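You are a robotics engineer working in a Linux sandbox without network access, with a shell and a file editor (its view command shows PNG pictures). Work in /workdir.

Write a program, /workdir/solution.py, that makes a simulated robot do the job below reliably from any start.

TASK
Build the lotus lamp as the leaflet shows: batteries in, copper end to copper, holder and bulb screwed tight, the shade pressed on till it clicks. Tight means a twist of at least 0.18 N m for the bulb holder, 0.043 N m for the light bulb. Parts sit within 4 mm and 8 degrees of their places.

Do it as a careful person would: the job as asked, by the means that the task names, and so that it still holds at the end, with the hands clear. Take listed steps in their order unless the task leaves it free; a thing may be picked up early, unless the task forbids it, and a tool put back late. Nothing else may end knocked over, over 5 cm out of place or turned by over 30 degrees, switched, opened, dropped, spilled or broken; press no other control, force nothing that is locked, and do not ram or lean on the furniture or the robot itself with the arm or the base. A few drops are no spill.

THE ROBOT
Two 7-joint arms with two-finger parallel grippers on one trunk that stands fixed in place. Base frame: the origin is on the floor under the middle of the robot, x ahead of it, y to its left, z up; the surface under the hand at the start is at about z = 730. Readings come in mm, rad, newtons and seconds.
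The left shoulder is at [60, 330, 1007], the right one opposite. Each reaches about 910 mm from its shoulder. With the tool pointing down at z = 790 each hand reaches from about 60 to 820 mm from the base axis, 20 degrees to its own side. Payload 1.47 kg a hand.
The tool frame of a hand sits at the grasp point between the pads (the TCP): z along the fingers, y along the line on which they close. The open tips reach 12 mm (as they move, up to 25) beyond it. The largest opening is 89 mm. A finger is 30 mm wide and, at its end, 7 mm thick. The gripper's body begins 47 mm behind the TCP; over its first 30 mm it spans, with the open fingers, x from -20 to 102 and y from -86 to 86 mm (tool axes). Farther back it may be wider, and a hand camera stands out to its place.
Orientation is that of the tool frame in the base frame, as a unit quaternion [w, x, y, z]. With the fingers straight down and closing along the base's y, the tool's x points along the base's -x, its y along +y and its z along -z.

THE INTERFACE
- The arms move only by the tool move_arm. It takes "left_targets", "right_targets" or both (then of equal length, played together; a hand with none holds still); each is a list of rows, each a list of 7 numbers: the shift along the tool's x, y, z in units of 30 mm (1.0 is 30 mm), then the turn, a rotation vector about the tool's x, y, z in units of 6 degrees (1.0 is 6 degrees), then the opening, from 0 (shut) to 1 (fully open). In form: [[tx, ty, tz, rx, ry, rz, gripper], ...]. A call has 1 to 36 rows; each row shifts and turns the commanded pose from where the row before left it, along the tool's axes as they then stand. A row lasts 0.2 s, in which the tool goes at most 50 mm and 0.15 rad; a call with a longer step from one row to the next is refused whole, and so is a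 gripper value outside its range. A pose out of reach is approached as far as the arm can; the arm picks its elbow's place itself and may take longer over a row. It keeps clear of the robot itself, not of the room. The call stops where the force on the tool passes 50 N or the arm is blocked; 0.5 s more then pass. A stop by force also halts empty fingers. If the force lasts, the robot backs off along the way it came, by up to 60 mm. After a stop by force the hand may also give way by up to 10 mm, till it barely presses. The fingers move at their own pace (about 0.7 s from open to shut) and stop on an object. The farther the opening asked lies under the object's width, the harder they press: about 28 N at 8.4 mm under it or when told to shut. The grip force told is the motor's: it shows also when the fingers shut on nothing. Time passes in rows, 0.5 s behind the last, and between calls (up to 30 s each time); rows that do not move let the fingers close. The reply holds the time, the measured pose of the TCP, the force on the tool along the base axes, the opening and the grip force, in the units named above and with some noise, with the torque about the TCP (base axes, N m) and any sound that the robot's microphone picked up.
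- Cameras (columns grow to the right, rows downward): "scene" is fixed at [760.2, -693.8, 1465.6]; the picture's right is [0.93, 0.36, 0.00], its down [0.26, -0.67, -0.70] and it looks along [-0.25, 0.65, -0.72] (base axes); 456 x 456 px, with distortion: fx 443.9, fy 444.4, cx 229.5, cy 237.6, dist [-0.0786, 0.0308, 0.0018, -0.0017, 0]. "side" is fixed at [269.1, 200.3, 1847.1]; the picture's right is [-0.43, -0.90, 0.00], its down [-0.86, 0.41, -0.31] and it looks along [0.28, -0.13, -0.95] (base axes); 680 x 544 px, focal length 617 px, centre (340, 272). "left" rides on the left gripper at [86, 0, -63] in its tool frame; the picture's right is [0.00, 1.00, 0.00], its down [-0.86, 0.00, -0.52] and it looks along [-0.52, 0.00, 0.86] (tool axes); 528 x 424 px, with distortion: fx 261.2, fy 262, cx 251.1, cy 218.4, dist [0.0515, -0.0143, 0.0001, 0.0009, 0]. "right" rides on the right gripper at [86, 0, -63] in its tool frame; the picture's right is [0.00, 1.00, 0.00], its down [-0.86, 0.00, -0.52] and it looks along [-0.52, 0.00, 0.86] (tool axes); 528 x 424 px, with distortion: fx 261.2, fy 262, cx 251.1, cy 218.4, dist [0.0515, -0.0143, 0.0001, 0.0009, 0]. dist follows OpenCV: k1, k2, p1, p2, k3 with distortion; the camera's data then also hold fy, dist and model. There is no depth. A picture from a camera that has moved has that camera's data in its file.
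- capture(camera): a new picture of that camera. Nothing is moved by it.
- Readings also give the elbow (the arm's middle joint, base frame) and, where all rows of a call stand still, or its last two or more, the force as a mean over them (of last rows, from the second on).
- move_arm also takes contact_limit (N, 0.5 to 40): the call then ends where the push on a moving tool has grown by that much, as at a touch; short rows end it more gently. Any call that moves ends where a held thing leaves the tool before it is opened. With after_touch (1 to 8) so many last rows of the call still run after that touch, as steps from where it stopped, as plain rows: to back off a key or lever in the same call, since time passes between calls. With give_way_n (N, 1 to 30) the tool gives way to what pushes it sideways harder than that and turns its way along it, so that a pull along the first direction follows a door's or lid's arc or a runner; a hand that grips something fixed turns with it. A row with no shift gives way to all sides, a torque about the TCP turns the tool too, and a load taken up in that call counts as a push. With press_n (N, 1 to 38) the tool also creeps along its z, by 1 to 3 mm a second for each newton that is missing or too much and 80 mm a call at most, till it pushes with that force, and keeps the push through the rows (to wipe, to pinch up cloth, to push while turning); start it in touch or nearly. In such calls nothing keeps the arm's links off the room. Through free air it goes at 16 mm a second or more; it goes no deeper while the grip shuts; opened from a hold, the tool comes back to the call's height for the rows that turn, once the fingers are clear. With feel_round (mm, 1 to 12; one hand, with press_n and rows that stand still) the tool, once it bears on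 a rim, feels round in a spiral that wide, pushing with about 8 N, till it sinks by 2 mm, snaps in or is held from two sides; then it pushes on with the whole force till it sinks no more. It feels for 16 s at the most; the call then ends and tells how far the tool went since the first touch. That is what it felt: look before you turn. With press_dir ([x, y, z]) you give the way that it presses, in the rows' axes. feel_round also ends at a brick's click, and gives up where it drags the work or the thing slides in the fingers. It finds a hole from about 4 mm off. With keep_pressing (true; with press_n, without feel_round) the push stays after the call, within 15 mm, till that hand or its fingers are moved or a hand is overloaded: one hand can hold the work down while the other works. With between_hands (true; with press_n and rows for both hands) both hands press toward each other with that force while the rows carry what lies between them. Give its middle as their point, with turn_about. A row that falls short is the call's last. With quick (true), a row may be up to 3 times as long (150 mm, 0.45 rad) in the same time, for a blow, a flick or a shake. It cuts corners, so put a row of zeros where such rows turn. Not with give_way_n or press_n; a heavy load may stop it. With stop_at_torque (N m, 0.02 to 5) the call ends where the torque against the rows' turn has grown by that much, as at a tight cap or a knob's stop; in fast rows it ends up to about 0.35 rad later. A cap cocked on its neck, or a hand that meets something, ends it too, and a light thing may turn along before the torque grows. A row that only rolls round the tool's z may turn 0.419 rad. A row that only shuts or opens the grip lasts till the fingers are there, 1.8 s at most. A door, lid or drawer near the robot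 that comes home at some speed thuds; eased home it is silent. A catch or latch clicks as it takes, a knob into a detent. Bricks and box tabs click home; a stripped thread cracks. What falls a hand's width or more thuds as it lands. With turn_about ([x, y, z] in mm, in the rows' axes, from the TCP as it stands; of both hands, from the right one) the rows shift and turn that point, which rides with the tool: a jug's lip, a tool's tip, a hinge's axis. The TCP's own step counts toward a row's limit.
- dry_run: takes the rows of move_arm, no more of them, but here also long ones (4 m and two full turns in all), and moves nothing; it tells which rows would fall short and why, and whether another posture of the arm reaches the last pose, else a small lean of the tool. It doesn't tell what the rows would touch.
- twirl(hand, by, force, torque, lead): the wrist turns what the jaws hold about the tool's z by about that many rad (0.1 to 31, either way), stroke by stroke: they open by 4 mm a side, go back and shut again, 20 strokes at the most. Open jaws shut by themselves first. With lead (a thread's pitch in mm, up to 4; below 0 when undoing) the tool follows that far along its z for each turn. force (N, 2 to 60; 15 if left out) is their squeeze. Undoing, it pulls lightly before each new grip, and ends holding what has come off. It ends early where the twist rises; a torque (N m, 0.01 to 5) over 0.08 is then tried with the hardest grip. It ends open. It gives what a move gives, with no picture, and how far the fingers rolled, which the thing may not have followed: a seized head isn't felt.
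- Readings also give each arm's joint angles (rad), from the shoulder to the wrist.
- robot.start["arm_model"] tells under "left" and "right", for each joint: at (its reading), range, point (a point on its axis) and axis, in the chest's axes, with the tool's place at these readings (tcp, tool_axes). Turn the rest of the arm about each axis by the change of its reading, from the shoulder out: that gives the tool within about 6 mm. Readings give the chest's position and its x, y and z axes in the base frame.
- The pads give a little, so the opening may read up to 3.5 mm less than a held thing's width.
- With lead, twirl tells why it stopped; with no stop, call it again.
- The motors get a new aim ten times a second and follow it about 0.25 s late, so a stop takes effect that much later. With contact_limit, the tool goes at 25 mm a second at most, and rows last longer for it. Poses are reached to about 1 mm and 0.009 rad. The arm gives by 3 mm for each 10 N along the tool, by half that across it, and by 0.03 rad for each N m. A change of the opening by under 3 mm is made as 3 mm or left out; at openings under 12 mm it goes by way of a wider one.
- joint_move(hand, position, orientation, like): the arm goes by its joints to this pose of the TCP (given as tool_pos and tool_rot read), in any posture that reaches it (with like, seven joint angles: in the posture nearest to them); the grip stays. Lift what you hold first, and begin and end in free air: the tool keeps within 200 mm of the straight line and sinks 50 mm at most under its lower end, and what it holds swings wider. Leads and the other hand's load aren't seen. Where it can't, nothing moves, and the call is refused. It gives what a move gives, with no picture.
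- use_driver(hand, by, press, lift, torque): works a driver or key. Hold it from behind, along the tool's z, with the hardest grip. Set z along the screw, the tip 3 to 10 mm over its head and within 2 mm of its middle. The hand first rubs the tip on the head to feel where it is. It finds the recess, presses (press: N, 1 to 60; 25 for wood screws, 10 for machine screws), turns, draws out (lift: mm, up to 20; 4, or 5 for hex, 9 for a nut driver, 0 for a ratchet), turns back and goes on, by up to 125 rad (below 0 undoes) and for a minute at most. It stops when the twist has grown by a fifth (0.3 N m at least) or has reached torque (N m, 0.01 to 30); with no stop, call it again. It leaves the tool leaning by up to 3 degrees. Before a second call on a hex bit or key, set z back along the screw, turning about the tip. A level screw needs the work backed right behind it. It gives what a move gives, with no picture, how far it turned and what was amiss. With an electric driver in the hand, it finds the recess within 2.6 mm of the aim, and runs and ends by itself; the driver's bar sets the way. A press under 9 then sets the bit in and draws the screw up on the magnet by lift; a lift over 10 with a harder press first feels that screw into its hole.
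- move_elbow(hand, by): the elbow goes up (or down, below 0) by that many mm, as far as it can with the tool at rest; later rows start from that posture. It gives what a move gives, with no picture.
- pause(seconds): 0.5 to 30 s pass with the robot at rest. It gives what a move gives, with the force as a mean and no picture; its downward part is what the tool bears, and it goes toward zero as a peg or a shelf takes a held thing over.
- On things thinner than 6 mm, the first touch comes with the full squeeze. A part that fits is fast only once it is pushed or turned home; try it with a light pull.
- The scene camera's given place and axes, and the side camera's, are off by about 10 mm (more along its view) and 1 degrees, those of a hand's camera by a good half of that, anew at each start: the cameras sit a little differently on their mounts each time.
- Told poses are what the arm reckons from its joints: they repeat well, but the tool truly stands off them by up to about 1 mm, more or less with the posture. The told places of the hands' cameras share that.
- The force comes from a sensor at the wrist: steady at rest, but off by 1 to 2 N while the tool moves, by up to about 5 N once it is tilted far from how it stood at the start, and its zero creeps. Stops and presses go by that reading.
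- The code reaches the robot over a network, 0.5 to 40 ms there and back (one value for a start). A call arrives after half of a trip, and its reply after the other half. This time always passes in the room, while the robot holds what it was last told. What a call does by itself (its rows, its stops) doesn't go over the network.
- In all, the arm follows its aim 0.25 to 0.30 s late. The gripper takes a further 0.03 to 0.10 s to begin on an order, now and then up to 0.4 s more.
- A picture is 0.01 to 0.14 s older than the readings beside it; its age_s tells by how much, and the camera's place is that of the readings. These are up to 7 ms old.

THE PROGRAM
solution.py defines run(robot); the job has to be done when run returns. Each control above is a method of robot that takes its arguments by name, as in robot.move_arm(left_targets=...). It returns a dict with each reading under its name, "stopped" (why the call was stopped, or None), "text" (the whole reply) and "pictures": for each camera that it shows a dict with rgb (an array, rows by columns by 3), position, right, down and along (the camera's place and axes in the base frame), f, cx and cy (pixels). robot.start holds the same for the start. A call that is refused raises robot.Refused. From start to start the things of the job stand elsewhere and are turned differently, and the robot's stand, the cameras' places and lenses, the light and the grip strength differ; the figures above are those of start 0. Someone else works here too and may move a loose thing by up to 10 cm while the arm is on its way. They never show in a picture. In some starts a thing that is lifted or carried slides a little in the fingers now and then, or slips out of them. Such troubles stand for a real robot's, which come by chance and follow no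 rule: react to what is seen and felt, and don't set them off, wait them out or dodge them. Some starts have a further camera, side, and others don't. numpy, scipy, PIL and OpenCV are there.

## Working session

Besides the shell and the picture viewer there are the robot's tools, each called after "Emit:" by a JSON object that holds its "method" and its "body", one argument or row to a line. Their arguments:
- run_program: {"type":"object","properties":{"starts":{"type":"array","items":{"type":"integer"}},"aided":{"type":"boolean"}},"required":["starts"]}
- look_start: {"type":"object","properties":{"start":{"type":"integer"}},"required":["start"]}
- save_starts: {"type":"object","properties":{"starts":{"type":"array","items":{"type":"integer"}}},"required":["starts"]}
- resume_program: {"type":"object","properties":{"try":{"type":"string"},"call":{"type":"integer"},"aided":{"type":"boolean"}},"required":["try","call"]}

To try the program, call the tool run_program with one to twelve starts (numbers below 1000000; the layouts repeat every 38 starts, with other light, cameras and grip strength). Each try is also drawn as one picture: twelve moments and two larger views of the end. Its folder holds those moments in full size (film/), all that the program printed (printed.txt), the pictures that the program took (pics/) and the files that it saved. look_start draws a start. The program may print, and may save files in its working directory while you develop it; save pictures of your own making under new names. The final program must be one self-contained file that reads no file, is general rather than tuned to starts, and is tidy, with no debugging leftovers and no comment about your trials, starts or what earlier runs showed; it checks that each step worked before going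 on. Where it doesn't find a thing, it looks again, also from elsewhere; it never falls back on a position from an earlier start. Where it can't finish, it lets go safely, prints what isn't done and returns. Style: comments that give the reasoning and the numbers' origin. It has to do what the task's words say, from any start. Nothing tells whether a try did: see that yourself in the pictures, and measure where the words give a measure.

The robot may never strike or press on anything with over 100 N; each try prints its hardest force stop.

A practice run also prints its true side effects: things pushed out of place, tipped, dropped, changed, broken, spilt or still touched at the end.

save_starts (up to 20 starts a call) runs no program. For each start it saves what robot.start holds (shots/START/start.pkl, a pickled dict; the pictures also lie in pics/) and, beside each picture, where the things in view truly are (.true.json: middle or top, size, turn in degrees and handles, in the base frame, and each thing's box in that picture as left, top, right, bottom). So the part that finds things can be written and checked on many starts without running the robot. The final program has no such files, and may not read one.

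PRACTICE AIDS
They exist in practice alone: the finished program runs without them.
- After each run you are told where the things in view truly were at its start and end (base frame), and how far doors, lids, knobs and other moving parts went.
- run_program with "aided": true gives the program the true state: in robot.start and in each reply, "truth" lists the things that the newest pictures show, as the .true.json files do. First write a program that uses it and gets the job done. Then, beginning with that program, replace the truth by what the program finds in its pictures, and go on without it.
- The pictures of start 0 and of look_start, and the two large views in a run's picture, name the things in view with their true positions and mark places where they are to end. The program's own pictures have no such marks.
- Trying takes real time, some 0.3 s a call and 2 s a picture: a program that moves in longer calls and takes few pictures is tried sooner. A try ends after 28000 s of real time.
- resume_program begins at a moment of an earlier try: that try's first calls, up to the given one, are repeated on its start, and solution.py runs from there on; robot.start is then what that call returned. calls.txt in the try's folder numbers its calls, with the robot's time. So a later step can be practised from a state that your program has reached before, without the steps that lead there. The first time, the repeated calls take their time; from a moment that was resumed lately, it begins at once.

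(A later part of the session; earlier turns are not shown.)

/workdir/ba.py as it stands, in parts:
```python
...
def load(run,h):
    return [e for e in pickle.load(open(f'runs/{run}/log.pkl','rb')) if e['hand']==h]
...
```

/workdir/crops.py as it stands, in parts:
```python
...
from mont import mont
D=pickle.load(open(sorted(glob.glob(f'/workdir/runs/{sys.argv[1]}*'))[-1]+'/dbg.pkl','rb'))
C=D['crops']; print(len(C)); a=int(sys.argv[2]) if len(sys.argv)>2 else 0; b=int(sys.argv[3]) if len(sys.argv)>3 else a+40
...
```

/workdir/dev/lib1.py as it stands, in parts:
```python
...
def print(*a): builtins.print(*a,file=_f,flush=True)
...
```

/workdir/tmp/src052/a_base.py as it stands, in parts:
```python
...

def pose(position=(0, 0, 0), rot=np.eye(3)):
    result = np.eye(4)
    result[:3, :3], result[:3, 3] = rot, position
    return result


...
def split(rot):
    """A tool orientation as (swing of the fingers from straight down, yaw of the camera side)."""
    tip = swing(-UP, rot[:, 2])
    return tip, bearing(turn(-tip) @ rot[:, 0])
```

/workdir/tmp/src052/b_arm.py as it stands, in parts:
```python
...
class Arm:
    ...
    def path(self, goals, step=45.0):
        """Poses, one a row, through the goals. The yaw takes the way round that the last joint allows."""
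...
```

```bash
cd /workdir && cat > sheet.py <<'EOF'
"""sheet.py RUN from to [out]: contact sheet of the pictures taken by calls in that range"""
import sys,glob,cv2,numpy as np,json,os
f=sorted(glob.glob(f'/workdir/runs/{sys.argv[1]}*'))[-1]; a,b=int(sys.argv[2]),int(sys.argv[3])
ims=[]
for p in sorted(glob.glob(f+'/pics/*.png'),key=lambda p:int(os.path.basename(p).split('_')[0])):
    n=int(os.path.basename(p).split('_')[0])
    if a<=n<=b:
        im=cv2.resize(cv2.imread(p),(396,318)); j=json.load(open(p[:-4]+'.json'))
        cv2.putText(im,os.path.basename(p)[:-4]+' '+str(np.round(j.get('position',[0]),0)),(2,14),cv2.FONT_HERSHEY_SIMPLEX,.45,(0,255,255),1); ims.append(im)
while len(ims)%4: ims.append(np.zeros_like(ims[0]))
cv2.imwrite(sys.argv[4] if len(sys.argv)>4 else '/workdir/tmp/sheet.png',np.vstack([np.hstack(ims[i:i+4]) for i in range(0,len(ims),4)])); print(len(ims))
EOF
awk '$2>1180 && $2<1420' runs/052_start257/calls.txt | awk '{printf "%s:%s:%s ", $1,$2,$4}'; echo; ls runs/052_start257/pics/*.png | sed 's/.*\///' | sort -n | tr '\n' ' ' | cut -c1-6000; cat runs/052_start257/pics/009_left.json
```

```text
675:1180.3:move_arm 676:1180.3:capture 677:1180.3:capture 678:1182.2:dry_run 679:1186.3:move_arm 680:1186.3:capture 681:1187.5:dry_run 682:1189.6:move_arm 683:1189.6:capture 684:1192.8:dry_run 685:1198.4:move_arm 686:1198.4:capture 687:1199.4:move_arm 688:1201.1:move_arm 689:1202.5:move_arm 690:1203.6:move_arm 691:1204.8:move_arm 692:1208.4:dry_run 693:1216.1:move_arm 694:1219.0:move_arm 695:1219.8:dry_run 696:1221.8:move_arm 697:1221.8:capture 698:1221.8:capture 699:1223.1:move_arm 700:1224.5:move_arm 701:1225.2:move_arm 702:1225.9:move_arm 703:1225.9:capture 704:1228.1:move_arm 705:1229.0:move_arm 706:1229.0:capture 707:1229.1:capture 708:1229.1:capture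 709:1230.8:dry_run 710:1236.6:move_arm 711:1236.6:capture 712:1239.4:move_arm 713:1277.5:twirl 714:1300.9:twirl 715:1302.0:move_arm 716:1302.0:capture 717:1302.1:capture 718:1303.6:dry_run 719:1307.5:move_arm 720:1307.5:capture 721:1308.7:dry_run 722:1310.9:move_arm 723:1310.9:capture 724:1315.9:dry_run 725:1322.2:move_arm 726:1322.2:capture 727:1323.2:move_arm 728:1325.0:move_arm 729:1326.3:move_arm 730:1327.5:move_arm 731:1328.7:move_arm 732:1329.9:move_arm 733:1331.2:move_arm 734:1332.2:move_arm 735:1334.7:joint_move 736:1336.7:move_arm 737:1340.1:joint_move 738:1342.4:move_arm 739:1342.4:capture 740:1345.0:move_arm 741:1345.0:capture 742:1348.0:move_arm 743:1348.0:capture 744:1350.6:move_arm 745:1350.6:capture 746:1353.3:move_arm 747:1353.3:capture 748:1355.9:move_arm 749:1355.9:capture 750:1358.3:move_arm 751:1358.3:capture 752:1361.0:move_arm 753:1361.0:capture 754:1362.2:move_arm 755:1364.0:joint_move 756:1366.6:move_arm 757:1366.6:capture 758:1369.2:move_arm 759:1369.2:capture 760:1372.1:move_arm 761:1372.1:capture 762:1374.9:move_arm 763:1374.9:capture 764:1377.0:move_arm 765:1377.0:capture 766:1378.8:move_arm 767:1378.8:capture 768:1381.2:move_arm 769:1381.2:capture 770:1384.0:move_arm 771:1384.0:capture 772:1384.9:move_arm 773:1386.6:joint_move 774:1416.6:dry_run 775:1419.7:move_arm 
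000_left.png 000_right.png 000_scene.png 000_side.png 009_left.png 011_left.png 014_left.png 016_left.png 018_left.png 021_left.png 023_left.png 026_left.png 031_right.png 033_right.png 036_right.png 038_right.png 040_right.png 043_right.png 045_right.png 048_right.png 054_left.png 058_left.png 061_left.png 074_left.png 077_left.png 081_left.png 084_left.png 088_left.png 098_left.png 104_left.png 117_left.png 121_left.png 126_left.png 130_left.png 133_left.png 136_left.png 140_left.png 149_left.png 154_left.png 166_left.png 169_left.png 175_right.png 178_right.png 179_left.png 183_right.png 186_right.png 189_right.png 202_left.png 203_right.png 208_left.png 211_left.png 212_right.png 213_left.png 217_right.png 220_right.png 224_right.png 234_left.png 235_right.png 240_left.png 243_left.png 244_right.png 245_left.png 248_right.png 252_right.png 255_right.png 267_left.png 268_right.png 273_left.png 276_left.png 277_right.png 278_left.png 282_right.png 285_right.png 288_right.png 299_left.png 300_right.png 304_left.png 307_left.png 308_right.png 309_left.png 312_right.png 315_right.png 319_right.png 329_left.png 330_right.png 334_left.png 337_left.png 338_right.png 339_left.png 343_right.png 346_right.png 349_right.png 359_left.png 360_right.png 365_left.png 368_left.png 369_right.png 370_left.png 375_left.png 378_left.png 379_right.png 382_left.png 386_left.png 389_left.png 401_right.png 402_left.png 407_right.png 410_right.png 411_left.png 414_left.png 423_right.png 424_left.png 425_right.png 428_left.png 431_left.png 434_left.png 444_right.png 445_left.png 450_right.png 453_right.png 454_left.png 455_right.png 458_left.png 461_left.png 464_left.png 474_right.png 475_left.png 480_right.png 483_right.png 484_left.png 485_right.png 488_left.png 491_left.png 494_left.png 507_right.png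 508_left.png 512_right.png 515_right.png 516_left.png 517_right.png 523_left.png 526_left.png 529_left.png 545_left.png 547_left.png 549_left.png 551_left.png 553_left.png 555_left.png 557_left.png 559_left.png 563_right.png 565_right.png 567_right.png 569_right.png 571_right.png 573_right.png 576_right.png 578_right.png 585_left.png 588_left.png 589_right.png 592_left.png 595_left.png 598_left.png 609_right.png 610_left.png 614_right.png 617_right.png 618_left.png 619_right.png 622_left.png 625_left.png 628_left.png 641_right.png 642_left.png 646_right.png 649_right.png 650_left.png 651_right.png 654_left.png 657_left.png 660_left.png 671_right.png 672_left.png 678_right.png 681_right.png 682_left.png 683_right.png 688_right.png 691_right.png 692_left.png 695_right.png 699_right.png 702_right.png 712_left.png 713_right.png 716_left.png 719_left.png 720_right.png 721_left.png 724_left.png 730_left.png 731_right.png 734_right.png 737_right.png 741_right.png 752_left.png 753_right.png 758_left.png 761_left.png 762_right.png 763_left.png 766_left.png 772_left.png 773_right.png 776_right.png 779_right.png 782_right.png 795_left.png 798_left.png 800_left.png 802_left.png 804_left.png 806_left.png 808_left.png 810_left.png 814_right.png 816_right.png 818_right.png 820_right.png 822_right.png 824_right.png 826_right.png 828_right.png 836_right.png 839_right.png 840_left.png 843_right.png 846_right.png 852_left.png 854_left.png 856_left.png 858_left.png 860_left.png 862_left.png 864_left.png 866_left.png 870_right.png 872_right.png 874_right.png 876_right.png 878_right.png 880_right.png 882_right.png 884_right.png 892_right.png 895_right.png 896_left.png 899_right.png 902_right.png 908_left.png 910_left.png 912_left.png 914_left.png 916_left.png 918_left.png 920_left.png 922_left.png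 926_right.png 928_right.png 930_right.png 932_right.png 934_right.png 936_right.png 938_right.png 940_right.png 948_right.png 951_right.png 952_left.png 955_right.png 958_right.png 964_left.png 966_left.png 968_left.png 970_left.png 972_left.png 974_left.png 976_left.png 978_left.png 982_right.png 984_right.png 986_right.png 988_right.png 990_right.png 992_right.png 994_right.png 996_right.png 1004_right.png 1007_right.png 1008_left.png 1011_right.png 1014_right.png 1017_right.png 1020_right.png 1026_left.png 1028_left.png 1030_left.png 1032_left.png 1034_left.png 1036_left.png 1038_left.png 1040_left.png 1044_right.png 1046_right.png 1048_right.png 1050_right.png 1052_right.png 1054_right.png 1056_right.png 1058_right.png 1066_right.png 1069_right.png 1070_left.png 1073_right.png 1076_right.png 1079_right.png 1082_right.png 1088_left.png 1090_left.png 1092_left.png 1094_left.png 1096_left.png 1098_left.png 1100_left.png 1102_left.png 1106_right.png 1108_right.png 1110_right.png 1112_right.png 1114_right.png 1116_right.png 1118_right.png 1120_right.png 1128_right.png 1131_right.png 1132_left.png 1135_right.png 1138_right.png 1144_left.png 1146_left.png 1148_left.png 1150_left.png 1152_left.png 1154_left.png 1156_left.png 1158_left.png 1162_right.png 1164_right.png 1166_right.png 1168_right.png 1170_right.png 1172_right.png 1174_right.png 1176_right.png 1184_right.png 1187_right.png 1188_left.png 1191_right.png 1194_right.png 
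{"position": [541.7, 514.5, 1137.7], "right": [-0.408, -0.9129, 0.0031], "down": [-0.8757, 0.3923, 0.2815], "along": [-0.2582, 0.1121, -0.9595], "f": 261.2, "cx": 251.1, "cy": 218.4, "fy": 262.0, "dist": [0.0515, -0.0143, 0.0001, 0.0009, 0], "model": "radial", "age_s": 0.03}
```

```bash
cd /workdir && python sheet.py 052_start257 772 828
```

```text
24
```

View /workdir/tmp/sheet.png

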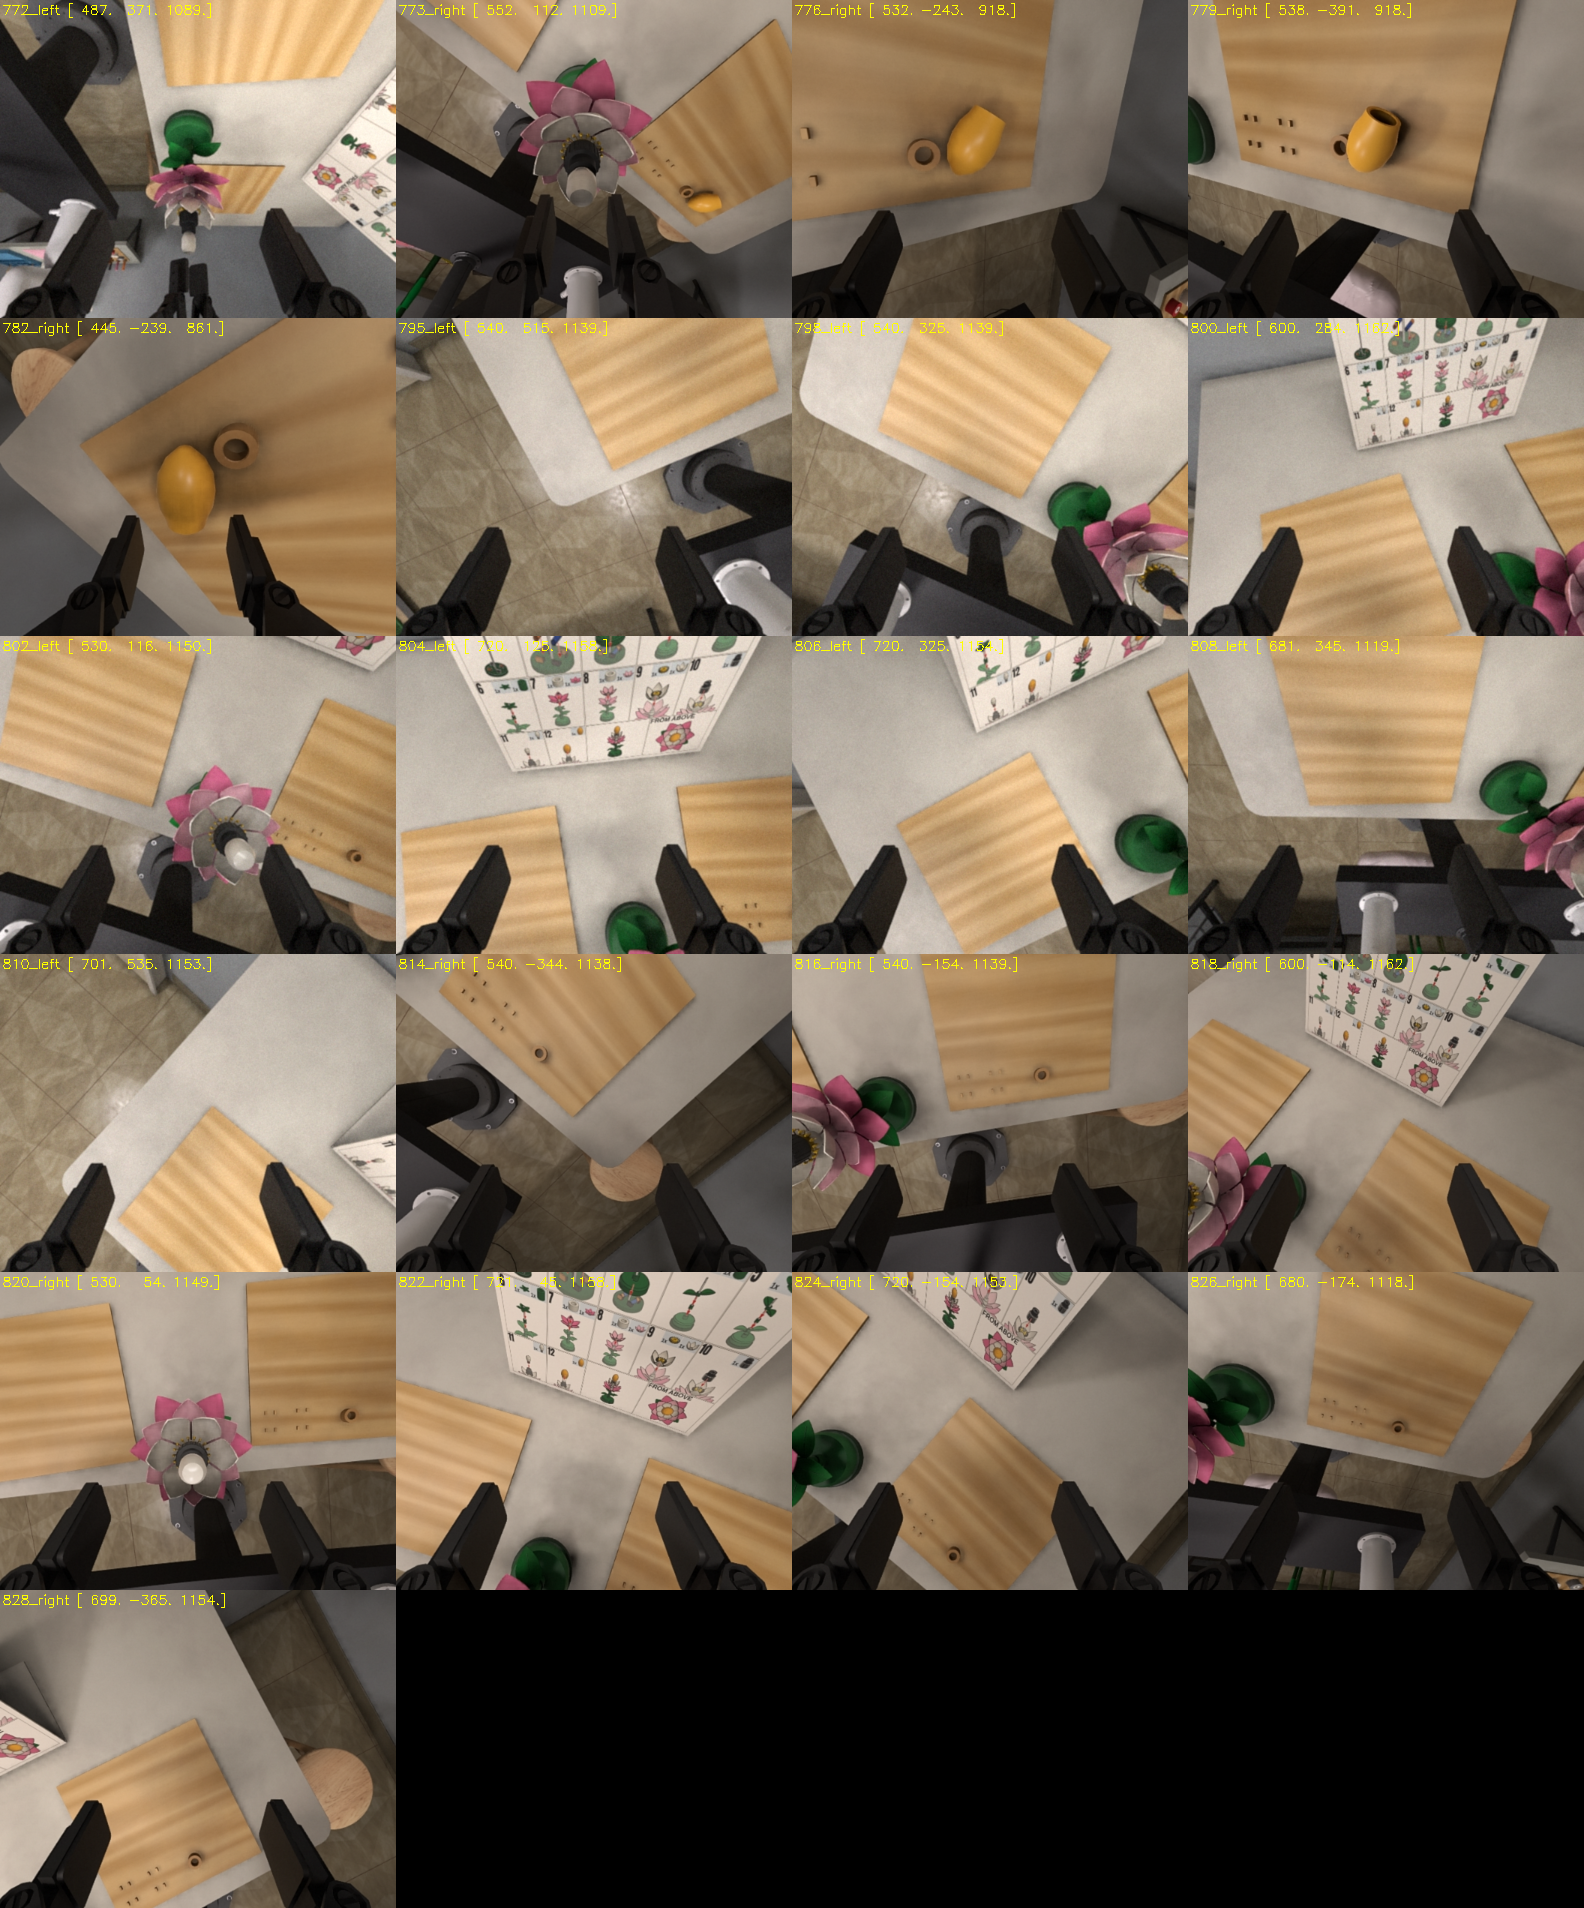

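```bash
cd /workdir && cat src/a_base.py src/c_view.py src/e_parts.py
```

```text
import itertools

import cv2
import numpy as np
from scipy.optimize import least_squares
from scipy.spatial.transform import Rotation

UP = np.array([0.0, 0.0, 1.0])
TABLE = 730.0           # given height of the table top
BOARD = TABLE + 6       # the two parts boards are 6 mm thick
FULL_GAP = 88.8         # finger gap that the opening 1 reads


class Trouble(Exception):
    """A step did not go as planned; it can be tried again after a fresh look."""


class Askew(Trouble):
    """A part has been seen to sit badly; it can be taken again from there without a fresh look."""


# ---------------------------------------------------------------- geometry
# Poses are 4 x 4 matrices in the base frame, lengths are in mm, angles in degrees.

def unit(v):
    return v / np.maximum(np.linalg.norm(v, axis=-1, keepdims=True), 1e-9)


def wrap(angle, period=360.0):
    return (angle + period / 2) % period - period / 2


def bearing(v):
    return np.degrees(np.arctan2(v[1], v[0]))


def level(angle):
    """The level unit vector with that bearing."""
    return np.array([np.cos(np.radians(angle)), np.sin(np.radians(angle)), 0.0])


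def turn(vector):
    """Rotation matrix of a rotation vector in degrees."""
    return cv2.Rodrigues(np.radians(np.array(vector, float)))[0]


def turn_vector(rot):
    return np.degrees(Rotation.from_matrix(rot).as_rotvec())


def swing(a, b):
    """Rotation vector of the shortest turn that takes direction a to direction b."""
    axis = np.cross(a, b)
    return unit(axis) * np.degrees(np.arctan2(np.linalg.norm(axis), a @ b))


def pose(position=(0, 0, 0), rot=np.eye(3)):
    result = np.eye(4)
    result[:3, :3], result[:3, 3] = rot, position
    return result


def shifted(frame, by):
    return pose(frame[:3, 3] + by, frame[:3, :3])


def carry(frame, points):
    return points @ frame[:3, :3].T + frame[:3, 3]


inverse = np.linalg.inv
FINGERS_DOWN = np.diag([1.0, -1.0, -1.0])


def tool(yaw, lean=0.0):
    """Tool orientation with the camera side toward yaw and the fingers leaning toward that side."""
    return turn(UP * yaw) @ turn([0, -lean, 0]) @ FINGERS_DOWN


def split(rot):
    """A tool orientation as (swing of the fingers from straight down, yaw of the camera side)."""
    tip = swing(-UP, rot[:, 2])
    return tip, bearing(turn(-tip) @ rot[:, 0])


# ---------------------------------------------------------------- pictures

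class View:
    """A picture of a hand's camera with the camera's corrected place."""

    def __init__(self, picture, arm):
        self.rgb = np.ascontiguousarray(picture["rgb"], np.uint8)
        self.focal = np.array([picture["f"], picture.get("fy", picture["f"])], float)
        self.centre = np.array([picture["cx"], picture["cy"]], float)
        self.dist = np.array(picture.get("dist", [0] * 5), float)
        axes = Rotation.from_matrix(np.array([picture["right"], picture["down"], picture["along"]]).T)
        self.told = pose(picture["position"], axes.as_matrix())
        self.hand, self.gap = arm.pose, arm.gap
        self.correct(arm.mount)
        # Logarithms make contrast independent of the light's strength: brightness, red-green, yellow-blue.
        log = np.log(cv2.GaussianBlur(self.rgb.astype(np.float32), (0, 0), 0.6) + 16)
        red, green, blue = cv2.split(log)
        self.tones = np.dstack([log.mean(2), 1.3 * (red - green), 1.3 * ((red + green) / 2 - blue)])

    def correct(self, mount):
        frame = self.told @ small_move(mount)
        self.eye, self.axes = frame[:3, 3], frame[:3, :3]
        self.clear = np.zeros(self.rgb.shape[:2], np.uint8)
        self.clear[3:-3, 3:-3] = 1
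        self.hide_hand(self.hand, self.gap)

    def hide(self, points):
        """Leaves out the part of the picture that a convex thing with these corners covers."""
        points = points[(points - self.eye) @ self.axes[:, 2] > 15]
        if len(points) > 2:
            cv2.fillConvexPoly(self.clear, cv2.convexHull(np.round(self.project(points)).astype(np.int32)), 0)

    def hide_hand(self, hand, gap):
        for box in gripper_boxes(gap)[:8]:
            self.hide(carry(hand, corners(box + [[-0.5], [0.5]])))

    def shows(self, points):
        column, row = np.clip(np.round(self.project(points)).astype(int), 0, np.array(self.clear.shape[::-1]) - 1).T
        return self.clear[row, column].T > 0

    def project(self, points):
        q = (points - self.eye) @ self.axes
        depth = np.maximum(q[..., 2], 1e-3)
        x, y = np.clip(q[..., 0] / depth, -2, 2), np.clip(q[..., 1] / depth, -2, 2)
        k1, k2, p1, p2, k3 = self.dist
        r = np.minimum(x * x + y * y, 3)
        bent = [x * k + 2 * p1 * x * y + p2 * (r + 2 * x * x), y * k + p1 * (r + 2 * y * y) + 2 * p2 * x * y]
        return np.stack(bent, -1) * self.focal + self.centre

    def rays(self, pixels):
        """Unit directions of these pixels in the camera's own axes."""
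        flat = ((pixels - self.centre) / self.focal).reshape(-1, 1, 2)
        flat = cv2.undistortPoints(flat, np.eye(3), self.dist).reshape(-1, 2)
        return unit(np.c_[flat, np.ones(len(flat))])

    def sample(self, image, points):
        """Values of the image where a 2D array of points shows; 0 outside the picture."""
        return cv2.remap(image, self.project(points).astype(np.float32), None, cv2.INTER_LINEAR)


# ---------------------------------------------------------------- the parts
# Sizes were measured in close pictures. A part's z runs up its hole from its underside.

# Colours in the pictures' tones, counted from the grey of the table.
MOSS, GREEN, DULL_GREEN, LEAF_GREEN = (-0.7, -0.28, 0), (-0.85, -0.88, 0.1), (-0.9, -0.65, 0.17), (-0.9, -1.2, 0.16)
PINK, PALE_PINK, WHITE, BLACK = (-0.07, 0.72, -0.04), (0.09, 0.29, -0.02), (0.22, 0, 0), (-1.1, 0, 0)
YELLOW, AMBER, BLUE, COPPER = (-0.2, 0.16, 1.3), (-0.35, 0.35, 1.2), (-0.5, -0.32, -0.83), (-0.3, 0.47, 0.73)
GREY, WOOD, SHADED_WOOD = (0, 0, 0), (-0.19, 0.21, 0.45), (-0.9, 0.28, 0.57)


class Kind:
    """A kind of part.

    paints: its colours, each with the heights between which it shows.
    grips: where the pads may close on it, as (width, lowest height for the fingertips, highest height).
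    rolls: it may be found lying.
    """

    def __init__(self, name, shape, paints=(), grips=(), rolls=False, cloud=None):
        self.name, self.shape, self.paints, self.grips, self.rolls = name, shape, paints, grips, rolls
        self.cloud = shape.surface() if cloud is None else cloud
        self.height = shape.profile[-1, 1]
        self.radius = np.linalg.norm(self.cloud[:, :2], axis=1).max()
        self.period = 360 / shape.fold if shape.fold > 1 else 0     # after this turn it looks the same; 0 if round

    def reversed(self, frame):
        """The part's frame with its ends changed round, so that its widest stretch stays in place."""
        radius, height = self.shape.profile.T
        return frame @ pose(2 * UP * height[radius > 0.95 * radius.max()].mean(), turn([180, 0, 0]))


class Thing:
    def __init__(self, kind, frame):
        self.kind, self.frame = kind, frame

    @property
    def centre(self):
        return carry(self.frame, self.kind.shape.middle)

    @property
    def cloud(self):
        return carry(self.frame, self.kind.cloud)


def turned(profile, sharp, *holes, **more):
    """A shape whose profile has sharp edges at the listed corners."""
    return Shape(profile, [profile[k] for k in sharp] + list(holes), **more)


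def hub(radius, height, petal=(), fold=1):
    """A ring with the 9 mm hole for the stem; petals hide its lower edge."""
    return turned([(radius, 0), (radius, height)], [1] if petal else [0, 1], (4.3, height), petal=petal, fold=fold)


STEM_TOP = 228.0
FOOT_PROFILE = [(59.7, 0), (59.7, 12.5), (58.9, 14)]
CRADLE = 25.0           # a battery lies this far beside the stem, along the foot's x, with its axis 21 high
FOOT = Kind("lamp foot", turned(FOOT_PROFILE, [0, 2], fold=2, blocks=[
    [(25.8, CRADLE - 10.2, 14), (29.8, CRADLE + 10.2, 26.5)],       # contact plate
    [(15.5, CRADLE + 7.5, 14), (25.8, CRADLE + 10.2, 22)],          # the fins beside it
    [(15.5, CRADLE - 10.2, 14), (25.8, CRADLE - 7.5, 22)]]), [(MOSS, 0, 99)])
STEM = Kind("stem", turned([(4, 14), (4, STEM_TOP)], [1]), grips=[(8, 207, 226), (8, 218, 227)])
BATTERY = Kind("battery", turned([(6.8, -25), (6.8, 23.2)], [0, 1], (6.8, 9.2)),
               [(BLUE, -99, 9), (COPPER, 10, 99)], [(13.6, -9, 9)], rolls=True)
COVER = Kind("foot cover", turned([(54.4, 0), (54.4, 16.7), (49.7, 23.6), (11.7, 23.61), (11.7, 40)],
                                  [0, 1, 2, 4], (4.3, 40)), [(GREEN, 0, 99)], [(23, 27, 40)])
SLEEVE = Kind("stem sleeve", hub(8.8, 16), [(DULL_GREEN, 0, 99)], [(17.6, 2, 16)], rolls=True)
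LEAF = Kind("leaf pair", hub(11, 12, [(14, 10.5, 7.4), (22, 16.9, 10.7), (32, 20.6, 13.5), (42, 20.8, 14.7),
                                      (54, 17.1, 14.5), (66, 9.6, 12.7), (76.3, 0, 9.7)], 2),
            [(LEAF_GREEN, 0, 99)], [(22, 3, 12)])
CALYX = Kind("calyx", hub(13.2, 14, [(15, 7.7, 3.8), (20, 10, 4.6), (26, 9.8, 5.6), (32, 6.7, 6.1), (39.5, 0, 7)], 5),
             [(LEAF_GREEN, 0, 99)], [(26, 7, 14)])
LARGE = Kind("large petal tier", hub(11.2, 16, [(43.4, 26.1, 16), (56.2, 22, 20.5), (69, 13.2, 25.6),
                                                (81.7, 0, 31.4)], 6), [(PINK, 0, 99)], [(22, 9, 16)])
MEDIUM = Kind("medium petal tier", hub(11.2, 16, [(37.1, 21.8, 19.4), (45.7, 19.6, 24.5), (54.4, 12, 31.9),
                                                  (63, 0, 41.3)], 6), [(PALE_PINK, 0, 99)], [(22, 9.5, 16)])
SMALL = Kind("small petal tier", hub(11.2, 16, [(33.3, 18.3, 23.4), (37.8, 16.2, 27), (42.4, 10.5, 34.3),
                                                (46.9, 0, 45.5)], 6), [(WHITE, 16, 16)], [(22, 10.5, 16)])
SPACER = Kind("spacer", hub(9.2, 9), [(WHITE, 0, 99)], [(18, 1.5, 9)], rolls=True)
CROWN = Kind("stamen crown", hub(12.2, 10), [(YELLOW, 10, 10)], [(42.6, 2, 10)],
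             cloud=np.vstack([hub(12.2, 10).surface(), circle(21.3, 3, 3), circle(21.3, 8, 3)]))    # with its stamens
HOLDER = Kind("bulb holder", turned([(16.1, 0), (16.1, 19), (11.8, 19.01), (11.8, 33)], [0, 1, 3], (7.3, 33)),
              [(BLACK, 0, 99)], [(32, 8, 19), (23.6, 21, 33)], rolls=True)
BULB = Kind("light bulb", turned([(5, 0), (6.3, 2.1), (6.3, 14), (7.6, 14.01), (11.1, 22), (11.3, 35.7), (7.7, 43.4)],
                                 [0, 3, 6]), [(WHITE, 17, 99)], [(22.2, 21, 37)], rolls=True)
SHADE = Kind("shade", turned([(15.7, 0), (17, 8), (20.5, 18), (22, 30), (19.7, 42), (14.5, 52), (6, 60), (3, 63)],
                             [0], (12, 0)), [(AMBER, 0, 99)], [(44, 23, 37)], rolls=True)
STAND = Kind("wooden ring", turned([(13, 0), (13, 10)], [0, 1], (8, 10)), [(SHADED_WOOD, 10, 10)])

# The leaflet's order after the batteries: kind, height of its underside above the table
# (the hubs' heights summed up) and the turn of its petals from the foot's y, across the batteries.
STACK = [(COVER, 14, 0), (SLEEVE, 54, 0), (LEAF, 70, 60), (SLEEVE, 82, 0), (LEAF, 98, 150), (SLEEVE, 110, 0),
         (CALYX, 126, 0), (LARGE, 140, 0), (SPACER, 156, 0), (MEDIUM, 165, 30), (SPACER, 181, 0),
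         (SMALL, 190, 0), (CROWN, 206, 0), (HOLDER, 216, 0), (BULB, 236, 0), (SHADE, 236, 0)]
# These stand higher by so much till they are screwed or pressed home.
PROUD = {HOLDER: 4.5, BULB: 6.0, SHADE: 1.2}
```

```bash
cd /workdir && cat src/f_map.py src/g_lamp.py; cat t61.py | head -60
```

```text
# ---------------------------------------------------------------- finding the parts

CELL = 2.0


def likeness(tones, colour):
    """How near the tones are to a colour, 0 to 1. Shading shifts brightness, and glare pales strong colours."""
    spread = [0.12 if colour == WHITE else 0.4, 0.06 + 0.3 * abs(colour[1]), 0.06 + 0.3 * abs(colour[2])]
    off = (tones - np.float32(colour)) / np.float32(spread)
    if colour == WHITE:
        off[..., 0] = np.minimum(off[..., 0], 0)
    if colour == BLACK:
        off[..., 0] = np.maximum(off[..., 0], 0)
    return np.exp(-0.5 * (off ** 2).sum(-1))


def disc(radius):
    size = 2 * round(radius / CELL) + 1
    return cv2.getStructuringElement(cv2.MORPH_ELLIPSE, (size, size))


def patches(mask):
    """Outlines of the patches in a mask, largest first, without thin strands."""
    mask = cv2.morphologyEx(np.uint8(mask), cv2.MORPH_OPEN, disc(6))
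    outlines = cv2.findContours(mask, cv2.RETR_EXTERNAL, cv2.CHAIN_APPROX_SIMPLE)[0]
    if not outlines:
        raise Trouble("the table and its boards are not to be seen")
    return sorted(outlines, key=cv2.contourArea, reverse=True)


def spacer_likeness(frame, views):
    """How clearly a darker hole and, where lit, no tint of wood show: from 0.15 up for a spacer, else 0 or less."""
    marks, weights = [], []
    for view in views:
        facing = frame[:3, 2] @ unit(view.eye - frame[:3, 3])
        face = frame if facing > 0 else SPACER.reversed(frame)
        hole, ring, body = (view.sample(view.tones, carry(face, points)[None])[0] for points in (
            circle(1.5, SPACER.height, 2), circle(6.7, SPACER.height, 2), SPACER.cloud * [0.85, 0.85, 1]))
        tint = np.median(body[body[:, 0] >= np.percentile(body[:, 0], 70), 2])
        marks.append(min(np.percentile(ring[:, 0], 25) - np.median(hole[:, 0]), WOOD[2] - tint))
        weights.append(facing ** 2 + 0.01)
    return np.average(marks, weights=weights) if views else 0.0


def best_fit(kind, guess, views, enough):
    """The best fit of a part near the guess, however it is tipped, and its agreement with the pictures."""
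    shape, rot = kind.shape, guess[:3, :3]
    upright = turn(swing(rot[:, 2], UP)) @ rot
    starts = [rot, upright] + [upright @ turn(UP * kind.period * k / 3) for k in (1, 2) if 0 < kind.period < 90]
    starts += [turn(level(way) * tip) @ upright for tip in ((35, 90, 115, 65) if kind.rolls else (16,))
               for way in range(0, 360, 30 if tip >= 90 else 60)]
    centre, bottom = carry(guess, shape.middle), carry(guess, kind.cloud)[:, 2].min()
    best, score = guess, 0.0

    def attempt(frame):
        nonlocal best, score
        frame = fit(shape, frame, views, np.clip(kind.radius / 2, 5, 8))
        # A part sunk into the table would hide its ill-fitting end, so sinking counts against it.
        agreed = agreement(shape, frame, views) - 0.08 * max(0, TABLE - 3 - carry(frame, kind.cloud)[:, 2].min())
        if kind is SPACER:      # its few edges also fit on many other things
            agreed += np.clip(spacer_likeness(frame, views) - 0.15, -0.3, 0)
        if agreed > score:
            best, score = frame, agreed

    for count, start in enumerate(starts):
        if count < 2 or score < enough:
            frame = pose(centre, start) @ pose(-shape.middle)
            attempt(shifted(frame, UP * (bottom - carry(frame, kind.cloud)[:, 2].min())))
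    # A part that leans on a board's edge lies between those starts, so the best of them is rocked and pushed about.
    for _ in range(3):
        frame, before = best, score
        if kind.rolls:
            attempt(kind.reversed(frame))
        for way in range(0, 360, 60):
            if score < enough:
                attempt(frame @ pose(shape.middle, turn(level(way) * 22)) @ pose(-shape.middle))
                attempt(shifted(frame, level(way) * 9))
        if score < before + 0.03:
            break
    if kind is BATTERY:     # colour tells its ends apart more surely than edges do
        ends = carry(best, np.array([[UP * z * end for z in range(13, 21)] for end in (1, -1)]))
        warmth = sum(view.sample(view.tones, ends)[..., 2].sum(1) for view in views)
        best = best if warmth[0] > warmth[1] else kind.reversed(best)
    return best, score


class Map:
    """The table from above: the median of the pictures, laid on a plane half way up the low parts.

    Tall things (the stem, the hands) fall on different cells in each picture and drop out.
    """

    def __init__(self, views, leaflet):
        self.views = views
        x, y = np.meshgrid(np.arange(180, 960, CELL), np.arange(-640, 820, CELL), indexing="ij")
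        self.grid = np.dstack([x, y, np.full(x.shape, TABLE + 15)])
        layers = np.array([view.sample(view.tones, self.grid) for view in views])
        seen = np.array([view.shows(self.grid) & (unit(view.eye - self.grid)[..., 2] > 0.65) for view in views])
        covered = seen.any(0)

        # The grey table is the bright ground with the least colour; it is each picture's white balance.
        rough = self.median(layers, seen)
        bright = covered & (rough[..., 0] > np.median(rough[covered, 0]) - 0.15)
        tint = np.linalg.norm(rough[..., 1:], axis=2)
        grey = bright & (tint < np.percentile(tint[bright], 40))
        for layer, cells in zip(layers, seen):
            layer -= np.median(layer[cells & grey] if (cells & grey).sum() > 200 else rough[grey], axis=0)
        self.tones = self.median(layers, seen)

        self.bare, wood = (likeness(self.tones, colour) > 0.5 for colour in (GREY, WOOD))
        self.table = cv2.fillConvexPoly(np.zeros(x.shape, np.uint8), cv2.convexHull(patches(self.bare)[0]), 1) > 0
        self.boards = np.any([self.board(patch) for patch in patches(wood & self.table)[:2]], axis=0)
        # White parts are hardly brighter than the table, so its uneven lighting is taken out.
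        ground = np.float32((self.bare | wood) & self.table)
        light = cv2.GaussianBlur(ground * (self.tones[..., 0] - np.float32(WOOD[0]) * wood), (0, 0), 12)
        self.tones[..., 0] -= light / (cv2.GaussianBlur(ground, (0, 0), 12) + 0.02)

        # The leaflet's drawings look like parts, so the ground at and behind it is not searched.
        behind = np.zeros(covered.shape, np.uint8)
        behind[self.cells(leaflet)] = 1
        behind = cv2.dilate(np.maximum.accumulate(behind, axis=0), disc(60)) > 0
        self.free = (cv2.dilate(np.uint8(self.table), disc(10)) > 0) & ~behind & (x < 880)

    @staticmethod
    def median(layers, seen):
        ranked = np.sort(np.where(seen[..., None], layers, np.float32(9)), axis=0)
        count = seen.sum(0)[None, ..., None]
        low, high = (np.take_along_axis(ranked, np.maximum(k, 0), 0)[0] for k in ((count - 1) // 2, count // 2))
        return np.where(count[0] > 0, (low + high) / 2, np.float32(-0.5))

    def board(self, patch):
        """The cells of the board that shows as this patch, and 2 mm round it. Its sides are fitted one by one."""
        ends = self.grid[0, 0, :2] + CELL * cv2.boxPoints(cv2.minAreaRect(patch))[:, ::-1]
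        ends = np.c_[ends, np.full(4, BOARD)]
        inside = True
        for side in zip(ends, np.roll(ends, 1, axis=0)):
            views = [view for view in self.views if unit(view.eye - np.mean(side, axis=0))[2] > 0.65]
            frame = fit(Lines(np.array([side]), 5.0), pose(), views, 14, (20, 20, 0.01, 0.01, 0.01, 5))
            a, b = carry(frame, np.array(side))
            inward = unit(np.cross(UP, b - a))
            inside &= (self.grid - a) @ inward * np.sign((ends.mean(0) - a) @ inward) > -2
        return inside

    def cells(self, points):
        index = np.round((points[..., :2] - self.grid[0, 0, :2]) / CELL).astype(int)
        return tuple(np.moveaxis(np.clip(index, 0, np.array(self.grid.shape[:2]) - 1), -1, 0))

    def ground(self, points):
        return np.where(self.boards[self.cells(points)], BOARD, TABLE)

    def footprint(self, points, margin=0):
        mask = np.zeros(self.free.shape, np.uint8)
        mask[self.cells(points)] = 1
        return cv2.dilate(cv2.morphologyEx(mask, cv2.MORPH_CLOSE, disc(4)), disc(margin)) > 0

    def matches(self, kind):
        """For each cell, how well the part's colours match there, and the best way for it to lie."""
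        ways = [turn(UP * yaw) for yaw in np.arange(0, kind.period or 1, 10)]
        if kind.rolls:
            ways += [turn(level(way) * 90) for way in range(0, 360, 15 if kind.height > 20 else 60)]
        colours = [likeness(self.tones, colour) * self.free for colour, _, _ in kind.paints]
        half = int(np.linalg.norm(kind.cloud - kind.shape.middle, axis=1).max() / CELL) + 7
        scores = []
        for way in ways:
            cells = np.round((kind.cloud - kind.shape.middle) @ way.T / CELL).astype(int)[:, :2] + half
            score = 0
            for colour, (_, low, high) in zip(colours, kind.paints):
                inside = np.zeros((2 * half + 1,) * 2, np.uint8)
                inside[tuple(cells[(kind.cloud[:, 2] >= low) & (kind.cloud[:, 2] <= high)].T)] = 1
                inside = cv2.morphologyEx(inside, cv2.MORPH_CLOSE, disc(2))
                halo = np.float32(cv2.dilate(inside, disc(10)) - cv2.dilate(inside, disc(2)))
                score += cv2.filter2D(colour, -1, np.float32(inside / inside.sum() - halo / halo.sum()))
            scores.append(score / len(colours))
        best = np.max(scores, axis=0)
        if kind in (SMALL, SPACER):     # white hardly shows on the table, but the hub's dark hole does
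            brightness = self.tones[..., 0].copy()
            ring = cv2.circle(np.zeros((7, 7), np.uint8), (3, 3), 3, 1)
            best = np.maximum(best, 0) / 2 + np.clip(cv2.erode(brightness, ring) - brightness, 0, 0.5)
        return best, np.array(ways)[np.argmax(scores, axis=0)]

    def find(self, kind, count, refuted=()):
        """The likeliest parts of the kind. Colour proposes places; the edges in the pictures decide.

        refuted are places where a close look has not borne one out. The ground under a part is not searched again.
        """
        score, ways = self.matches(kind)
        score *= self.free
        found, inland = [], self.distances(~self.table)
        for _ in range(count + 6):
            cell = np.unravel_index(np.argmax(score), score.shape)
            place, colour = self.grid[cell], float(score[cell])
            if colour < 0.08 or sum(merit > colour + 0.7 for merit, _ in found) >= count:
                break
            score[np.linalg.norm(self.grid - place, axis=2) < 18] = 0
            guess = shifted(pose(rot=ways[cell]) @ pose(-kind.shape.middle), place)
            guess[2, 3] += self.ground(place) - carry(guess, kind.cloud)[:, 2].min()
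            views = sorted((view for view in self.views if view.shows(place)),
                           key=lambda view: np.linalg.norm(view.eye - place))
            frame, agreed = best_fit(kind, guess, views[:5], 0.72)
            thing = Thing(kind, frame)
            lies = abs(thing.cloud[:, 2].min() - TABLE - 3) < 10 and inland[self.cells(thing.centre)] > 6
            if lies and agreed > 0.2 and np.linalg.norm((thing.centre - place)[:2]) < 18:
                doubts = sum(np.linalg.norm(spot - thing.centre) < 12 for spot in refuted)
                found.append((agreed + colour - 0.4 * doubts, thing))
                thing.why = (round(colour, 2), round(float(agreed), 2))  # DBG
        things = []
        for _, thing in sorted(found, key=lambda entry: -entry[0]):
            if len(things) < count and self.free[self.cells(thing.centre)]:
                things.append(thing)
                self.free &= ~self.footprint(thing.cloud, 3)
        return things

    def distances(self, mask):
        """For each cell, how far it is to the nearest cell of the mask."""
        return CELL * cv2.distanceTransform(np.uint8(~mask), cv2.DIST_L2, cv2.DIST_MASK_PRECISE)


def leaflet_marks(marks):
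    """Of the marks in the room, those in a dense patch above the parts' height."""
    marks = marks[(marks[:, 2] > TABLE + 60) & (marks[:, 2] < TABLE + 300)]
    places = np.unique(np.round(marks / 10), axis=0) * 10
    return places[(np.linalg.norm(places[:, None] - places, axis=2) < 45).sum(1) > 5]



# ---------------------------------------------------------------- the lamp

SURE = 0.56     # the lamp's agreement is above this where it stands, and near 0.2 elsewhere


class Lamp:
    """The foot and its stem, with the parts put on so far. It is fitted to pictures like one shape."""

    middle = np.zeros(3)

    def __init__(self, frame):
        self.frame, self.parts = frame, []      # the parts' frames count from the foot's
        self.body, self.girth = np.zeros((0, 3)), np.zeros(320)
        self.add(FOOT, pose())
        self.add(STEM, pose())

    def add(self, kind, frame):
        self.parts.append(Thing(kind, frame))
        self.body = np.vstack([self.body, self.parts[-1].cloud])
        if kind is not BATTERY:
            radius, height = kind.shape.profile.T
            self.girth = np.maximum(self.girth, np.interp(np.arange(320) - frame[2, 3], height, radius, 0, 0))

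    def count(self, kind):
        return sum(part.kind is kind for part in self.parts)

    @property
    def cloud(self):
        return carry(self.frame, self.body)

    @property
    def top(self):
        return self.body[:, 2].max()

    def edges(self, eye):
        """As for a shape, without the edges inside another part or behind one."""
        found = [(part.frame, *part.kind.shape.edges(carry(inverse(part.frame), eye))) for part in self.parts]
        points = np.vstack([carry(frame, points) for frame, points, _ in found])
        normals = np.vstack([normals @ frame[:3, :3].T for frame, _, normals in found])
        sight = points[:, None] + unit(eye - points)[:, None] * np.array([[2, 6, 12, 20]]).T
        girth = self.girth[np.clip(np.round(sight[..., 2]).astype(int), 0, len(self.girth) - 1)]
        seen = (np.hypot(sight[..., 0], sight[..., 1]) > girth - 1).all(1)

        # A depth map with cells of 0.014 rad, in which the body's points leave few holes.
        rays = (np.vstack([self.body, points]) - eye) @ turn(swing(UP, unit(UP * 120 - eye)))
        depth = np.linalg.norm(rays, axis=1)
        cell = np.round((rays[:, :2] / depth[:, None] + 1) / 0.014) @ [150, 1]
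        nearest = np.full(150 * 150, np.inf)
        np.minimum.at(nearest, cell.astype(int), depth)
        seen &= (depth < nearest[cell.astype(int)] + 30)[len(self.body):]
        return points[seen], normals[seen]

    def match(self, guess, views, reach=3.0, slack=(30, 30, 0.03, 0.03, 0.03, 5)):
        frame = fit(self, guess, views, reach, slack)
        return agreement(self, frame, views), frame

    def locate(self, views, least=0.0):
        """Corrects the frame from the pictures, if it is off by more than least, and tells by how much."""
        score, frame = self.match(self.frame, views)
        say("    lamp", round(score, 2), frame[:3, 3], round(bearing(frame[:3, 0]), 1), (frame - self.frame)[:2, 3])  # DBG
        if score < SURE:
            found = self.search(views)
            say("    SEARCHED", round(found[0], 2), found[1][:3, 3], round(bearing(found[1][:3, 0]), 1), found[1][:3, 2])  # DBG
            if found[0] > score + 0.05:
                score, frame = found
        if score < 0.35:
            raise Trouble("the lamp is not where it stood")
        moved = np.linalg.norm(carry(frame, self.body[::50]) - carry(self.frame, self.body[::50]), axis=1).mean()
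        if moved > least:
            self.frame = frame
        return moved

    def search(self, views):
        """Tries every turn; failing that, every place within the 100 mm that a thing may be moved, nearest first."""
        def best(guesses, enough, *how):
            result = (0.0, self.frame)
            for guess in guesses:
                score, frame = self.match(guess, views, *how)
                if score > result[0] + 0.02:
                    result = (score, frame)
                if score > enough:
                    break
            return result

        turns = [pose(rot=turn(UP * yaw)) for yaw in sorted(range(-90, 90, 9), key=abs)]
        score, frame = best([self.frame @ change for change in turns], 1.0)
        if score < SURE:
            steps = sorted(itertools.product(range(-108, 109, 18), repeat=2), key=np.linalg.norm)
            places = [shifted(self.frame, [x, y, 0]) for x, y in steps if np.hypot(x, y) < 115]
            frame = best(places, SURE, 14.0, (30, 30, 0.1, 0.03, 0.03, 0.1))[1]
            frame = best([frame @ change for change in turns], 1.0)[1]
        # It may now stand on a board or across a board's edge, which tips it by 3 degrees.
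        score, frame = self.match(frame, views, 6.0, (30, 30, 4, 1, 1, 5))
        if frame[2, 3] > TABLE + 3.5 or frame[2, 2] < np.cos(np.radians(1.5)):
            return score, frame
        return self.match(pose([*frame[:2, 3], TABLE], turn(UP * bearing(frame[:3, 0]))), views)

    def copper_end(self, side, views):
        """Toward which end of the foot's x, 1 or -1, the cradle on that side of the stem has its copper plate."""
        warmth = {}
        for end in (1, -1):
            plate = np.array([[(end * x, side * CRADLE + y, z) for y in range(-6, 7, 2)]
                              for x, z in ((25.8, 19), (25.8, 23), (27, 26.5), (28.5, 26.5))])
            tones = np.vstack([view.sample(view.tones, carry(self.frame, plate)) for view in views])
            warmth[end] = np.percentile(tones[..., 1] + tones[..., 2], 85)
        say("    copper", side, warmth)  # DBG
        return max(warmth, key=warmth.get)

"""t61.py FILE KIND : which lying poses have a grasp that suits the placing"""
import sys,pickle,time,numpy as np
from multiprocessing import Pool
exec(open(sys.argv[1]).read())
np.set_printoptions(precision=1,suppress=True,linewidth=200)
s=pickle.load(open('/workdir/shots/0/start.pkl','rb'))
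class R: start=s
kind=globals()[sys.argv[2]]
def make():
    job=Job(R); job.lamp=Lamp(pose([490,80,TABLE],turn(UP*-28))); job.leaflet=np.array([[980.,y,z] for y in range(-150,200,30) for z in (800,860,920)])
    m=job.map=Map.__new__(Map)
    x, y = np.meshgrid(np.arange(180, 960, CELL), np.arange(-640, 820, CELL), indexing="ij"); m.grid = np.dstack([x, y, np.full(x.shape, TABLE + 15)])
    m.boards=np.zeros(x.shape,bool); m.table=~m.boards
    for k,seat,yaw in STACK:
        if k is kind: break
        job.lamp.add(k,pose(UP*seat,turn(UP*(yaw-90))))
    for a in job.arms:
        a.pose=a.command=job.post(a); a.elbow=a.shoulder+[0,0,290]
    return job,seat,yaw
def one(args):
    x,y,d=args
    job,seat,yaw=make()
    rot=turn(level(d+90)*90)
    f=pose([x,y,0],rot)@pose(-kind.shape.middle); f[2,3]+=TABLE-carry(f,kind.cloud)[:,2].min()
    t=Thing(kind,f); job.loose=[t]; best=None
    for arm in job.arms:
        if arm.distance(t.centre)>900: continue
        g=job.plan_grasp(arm,t,lambda arm,part: job.placing(arm,kind,part,seat,yaw,True) is not None,max(0,170-seat)/4)
        if g and (best is None or g[0]<best[0]):
            up=(inverse(g[1])@upright_in(g[1],t))[:3,2]; best=(g[0],np.degrees(np.arctan2(up[0],-up[2])))
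    return best
if __name__=='__main__':
    spots=[(350,-300),(450,-80),(600,-250),(700,-50),(700,-400),(780,-200),(780,0),(850,-190)]; ds=range(0,360,30)
    with Pool(2) as p: res=p.map(one,[(x,y,d) for x,y in spots for d in ds])
    print(kind.name,' '*3,' '.join('%8d'%d for d in ds))
    for i,sp in enumerate(spots): print('%-12s'%(sp,),' '.join('       -' if r is None else '%3d/%4d'%(r[0],round(r[1])) for r in res[i*len(ds):(i+1)*len(ds)]))
```

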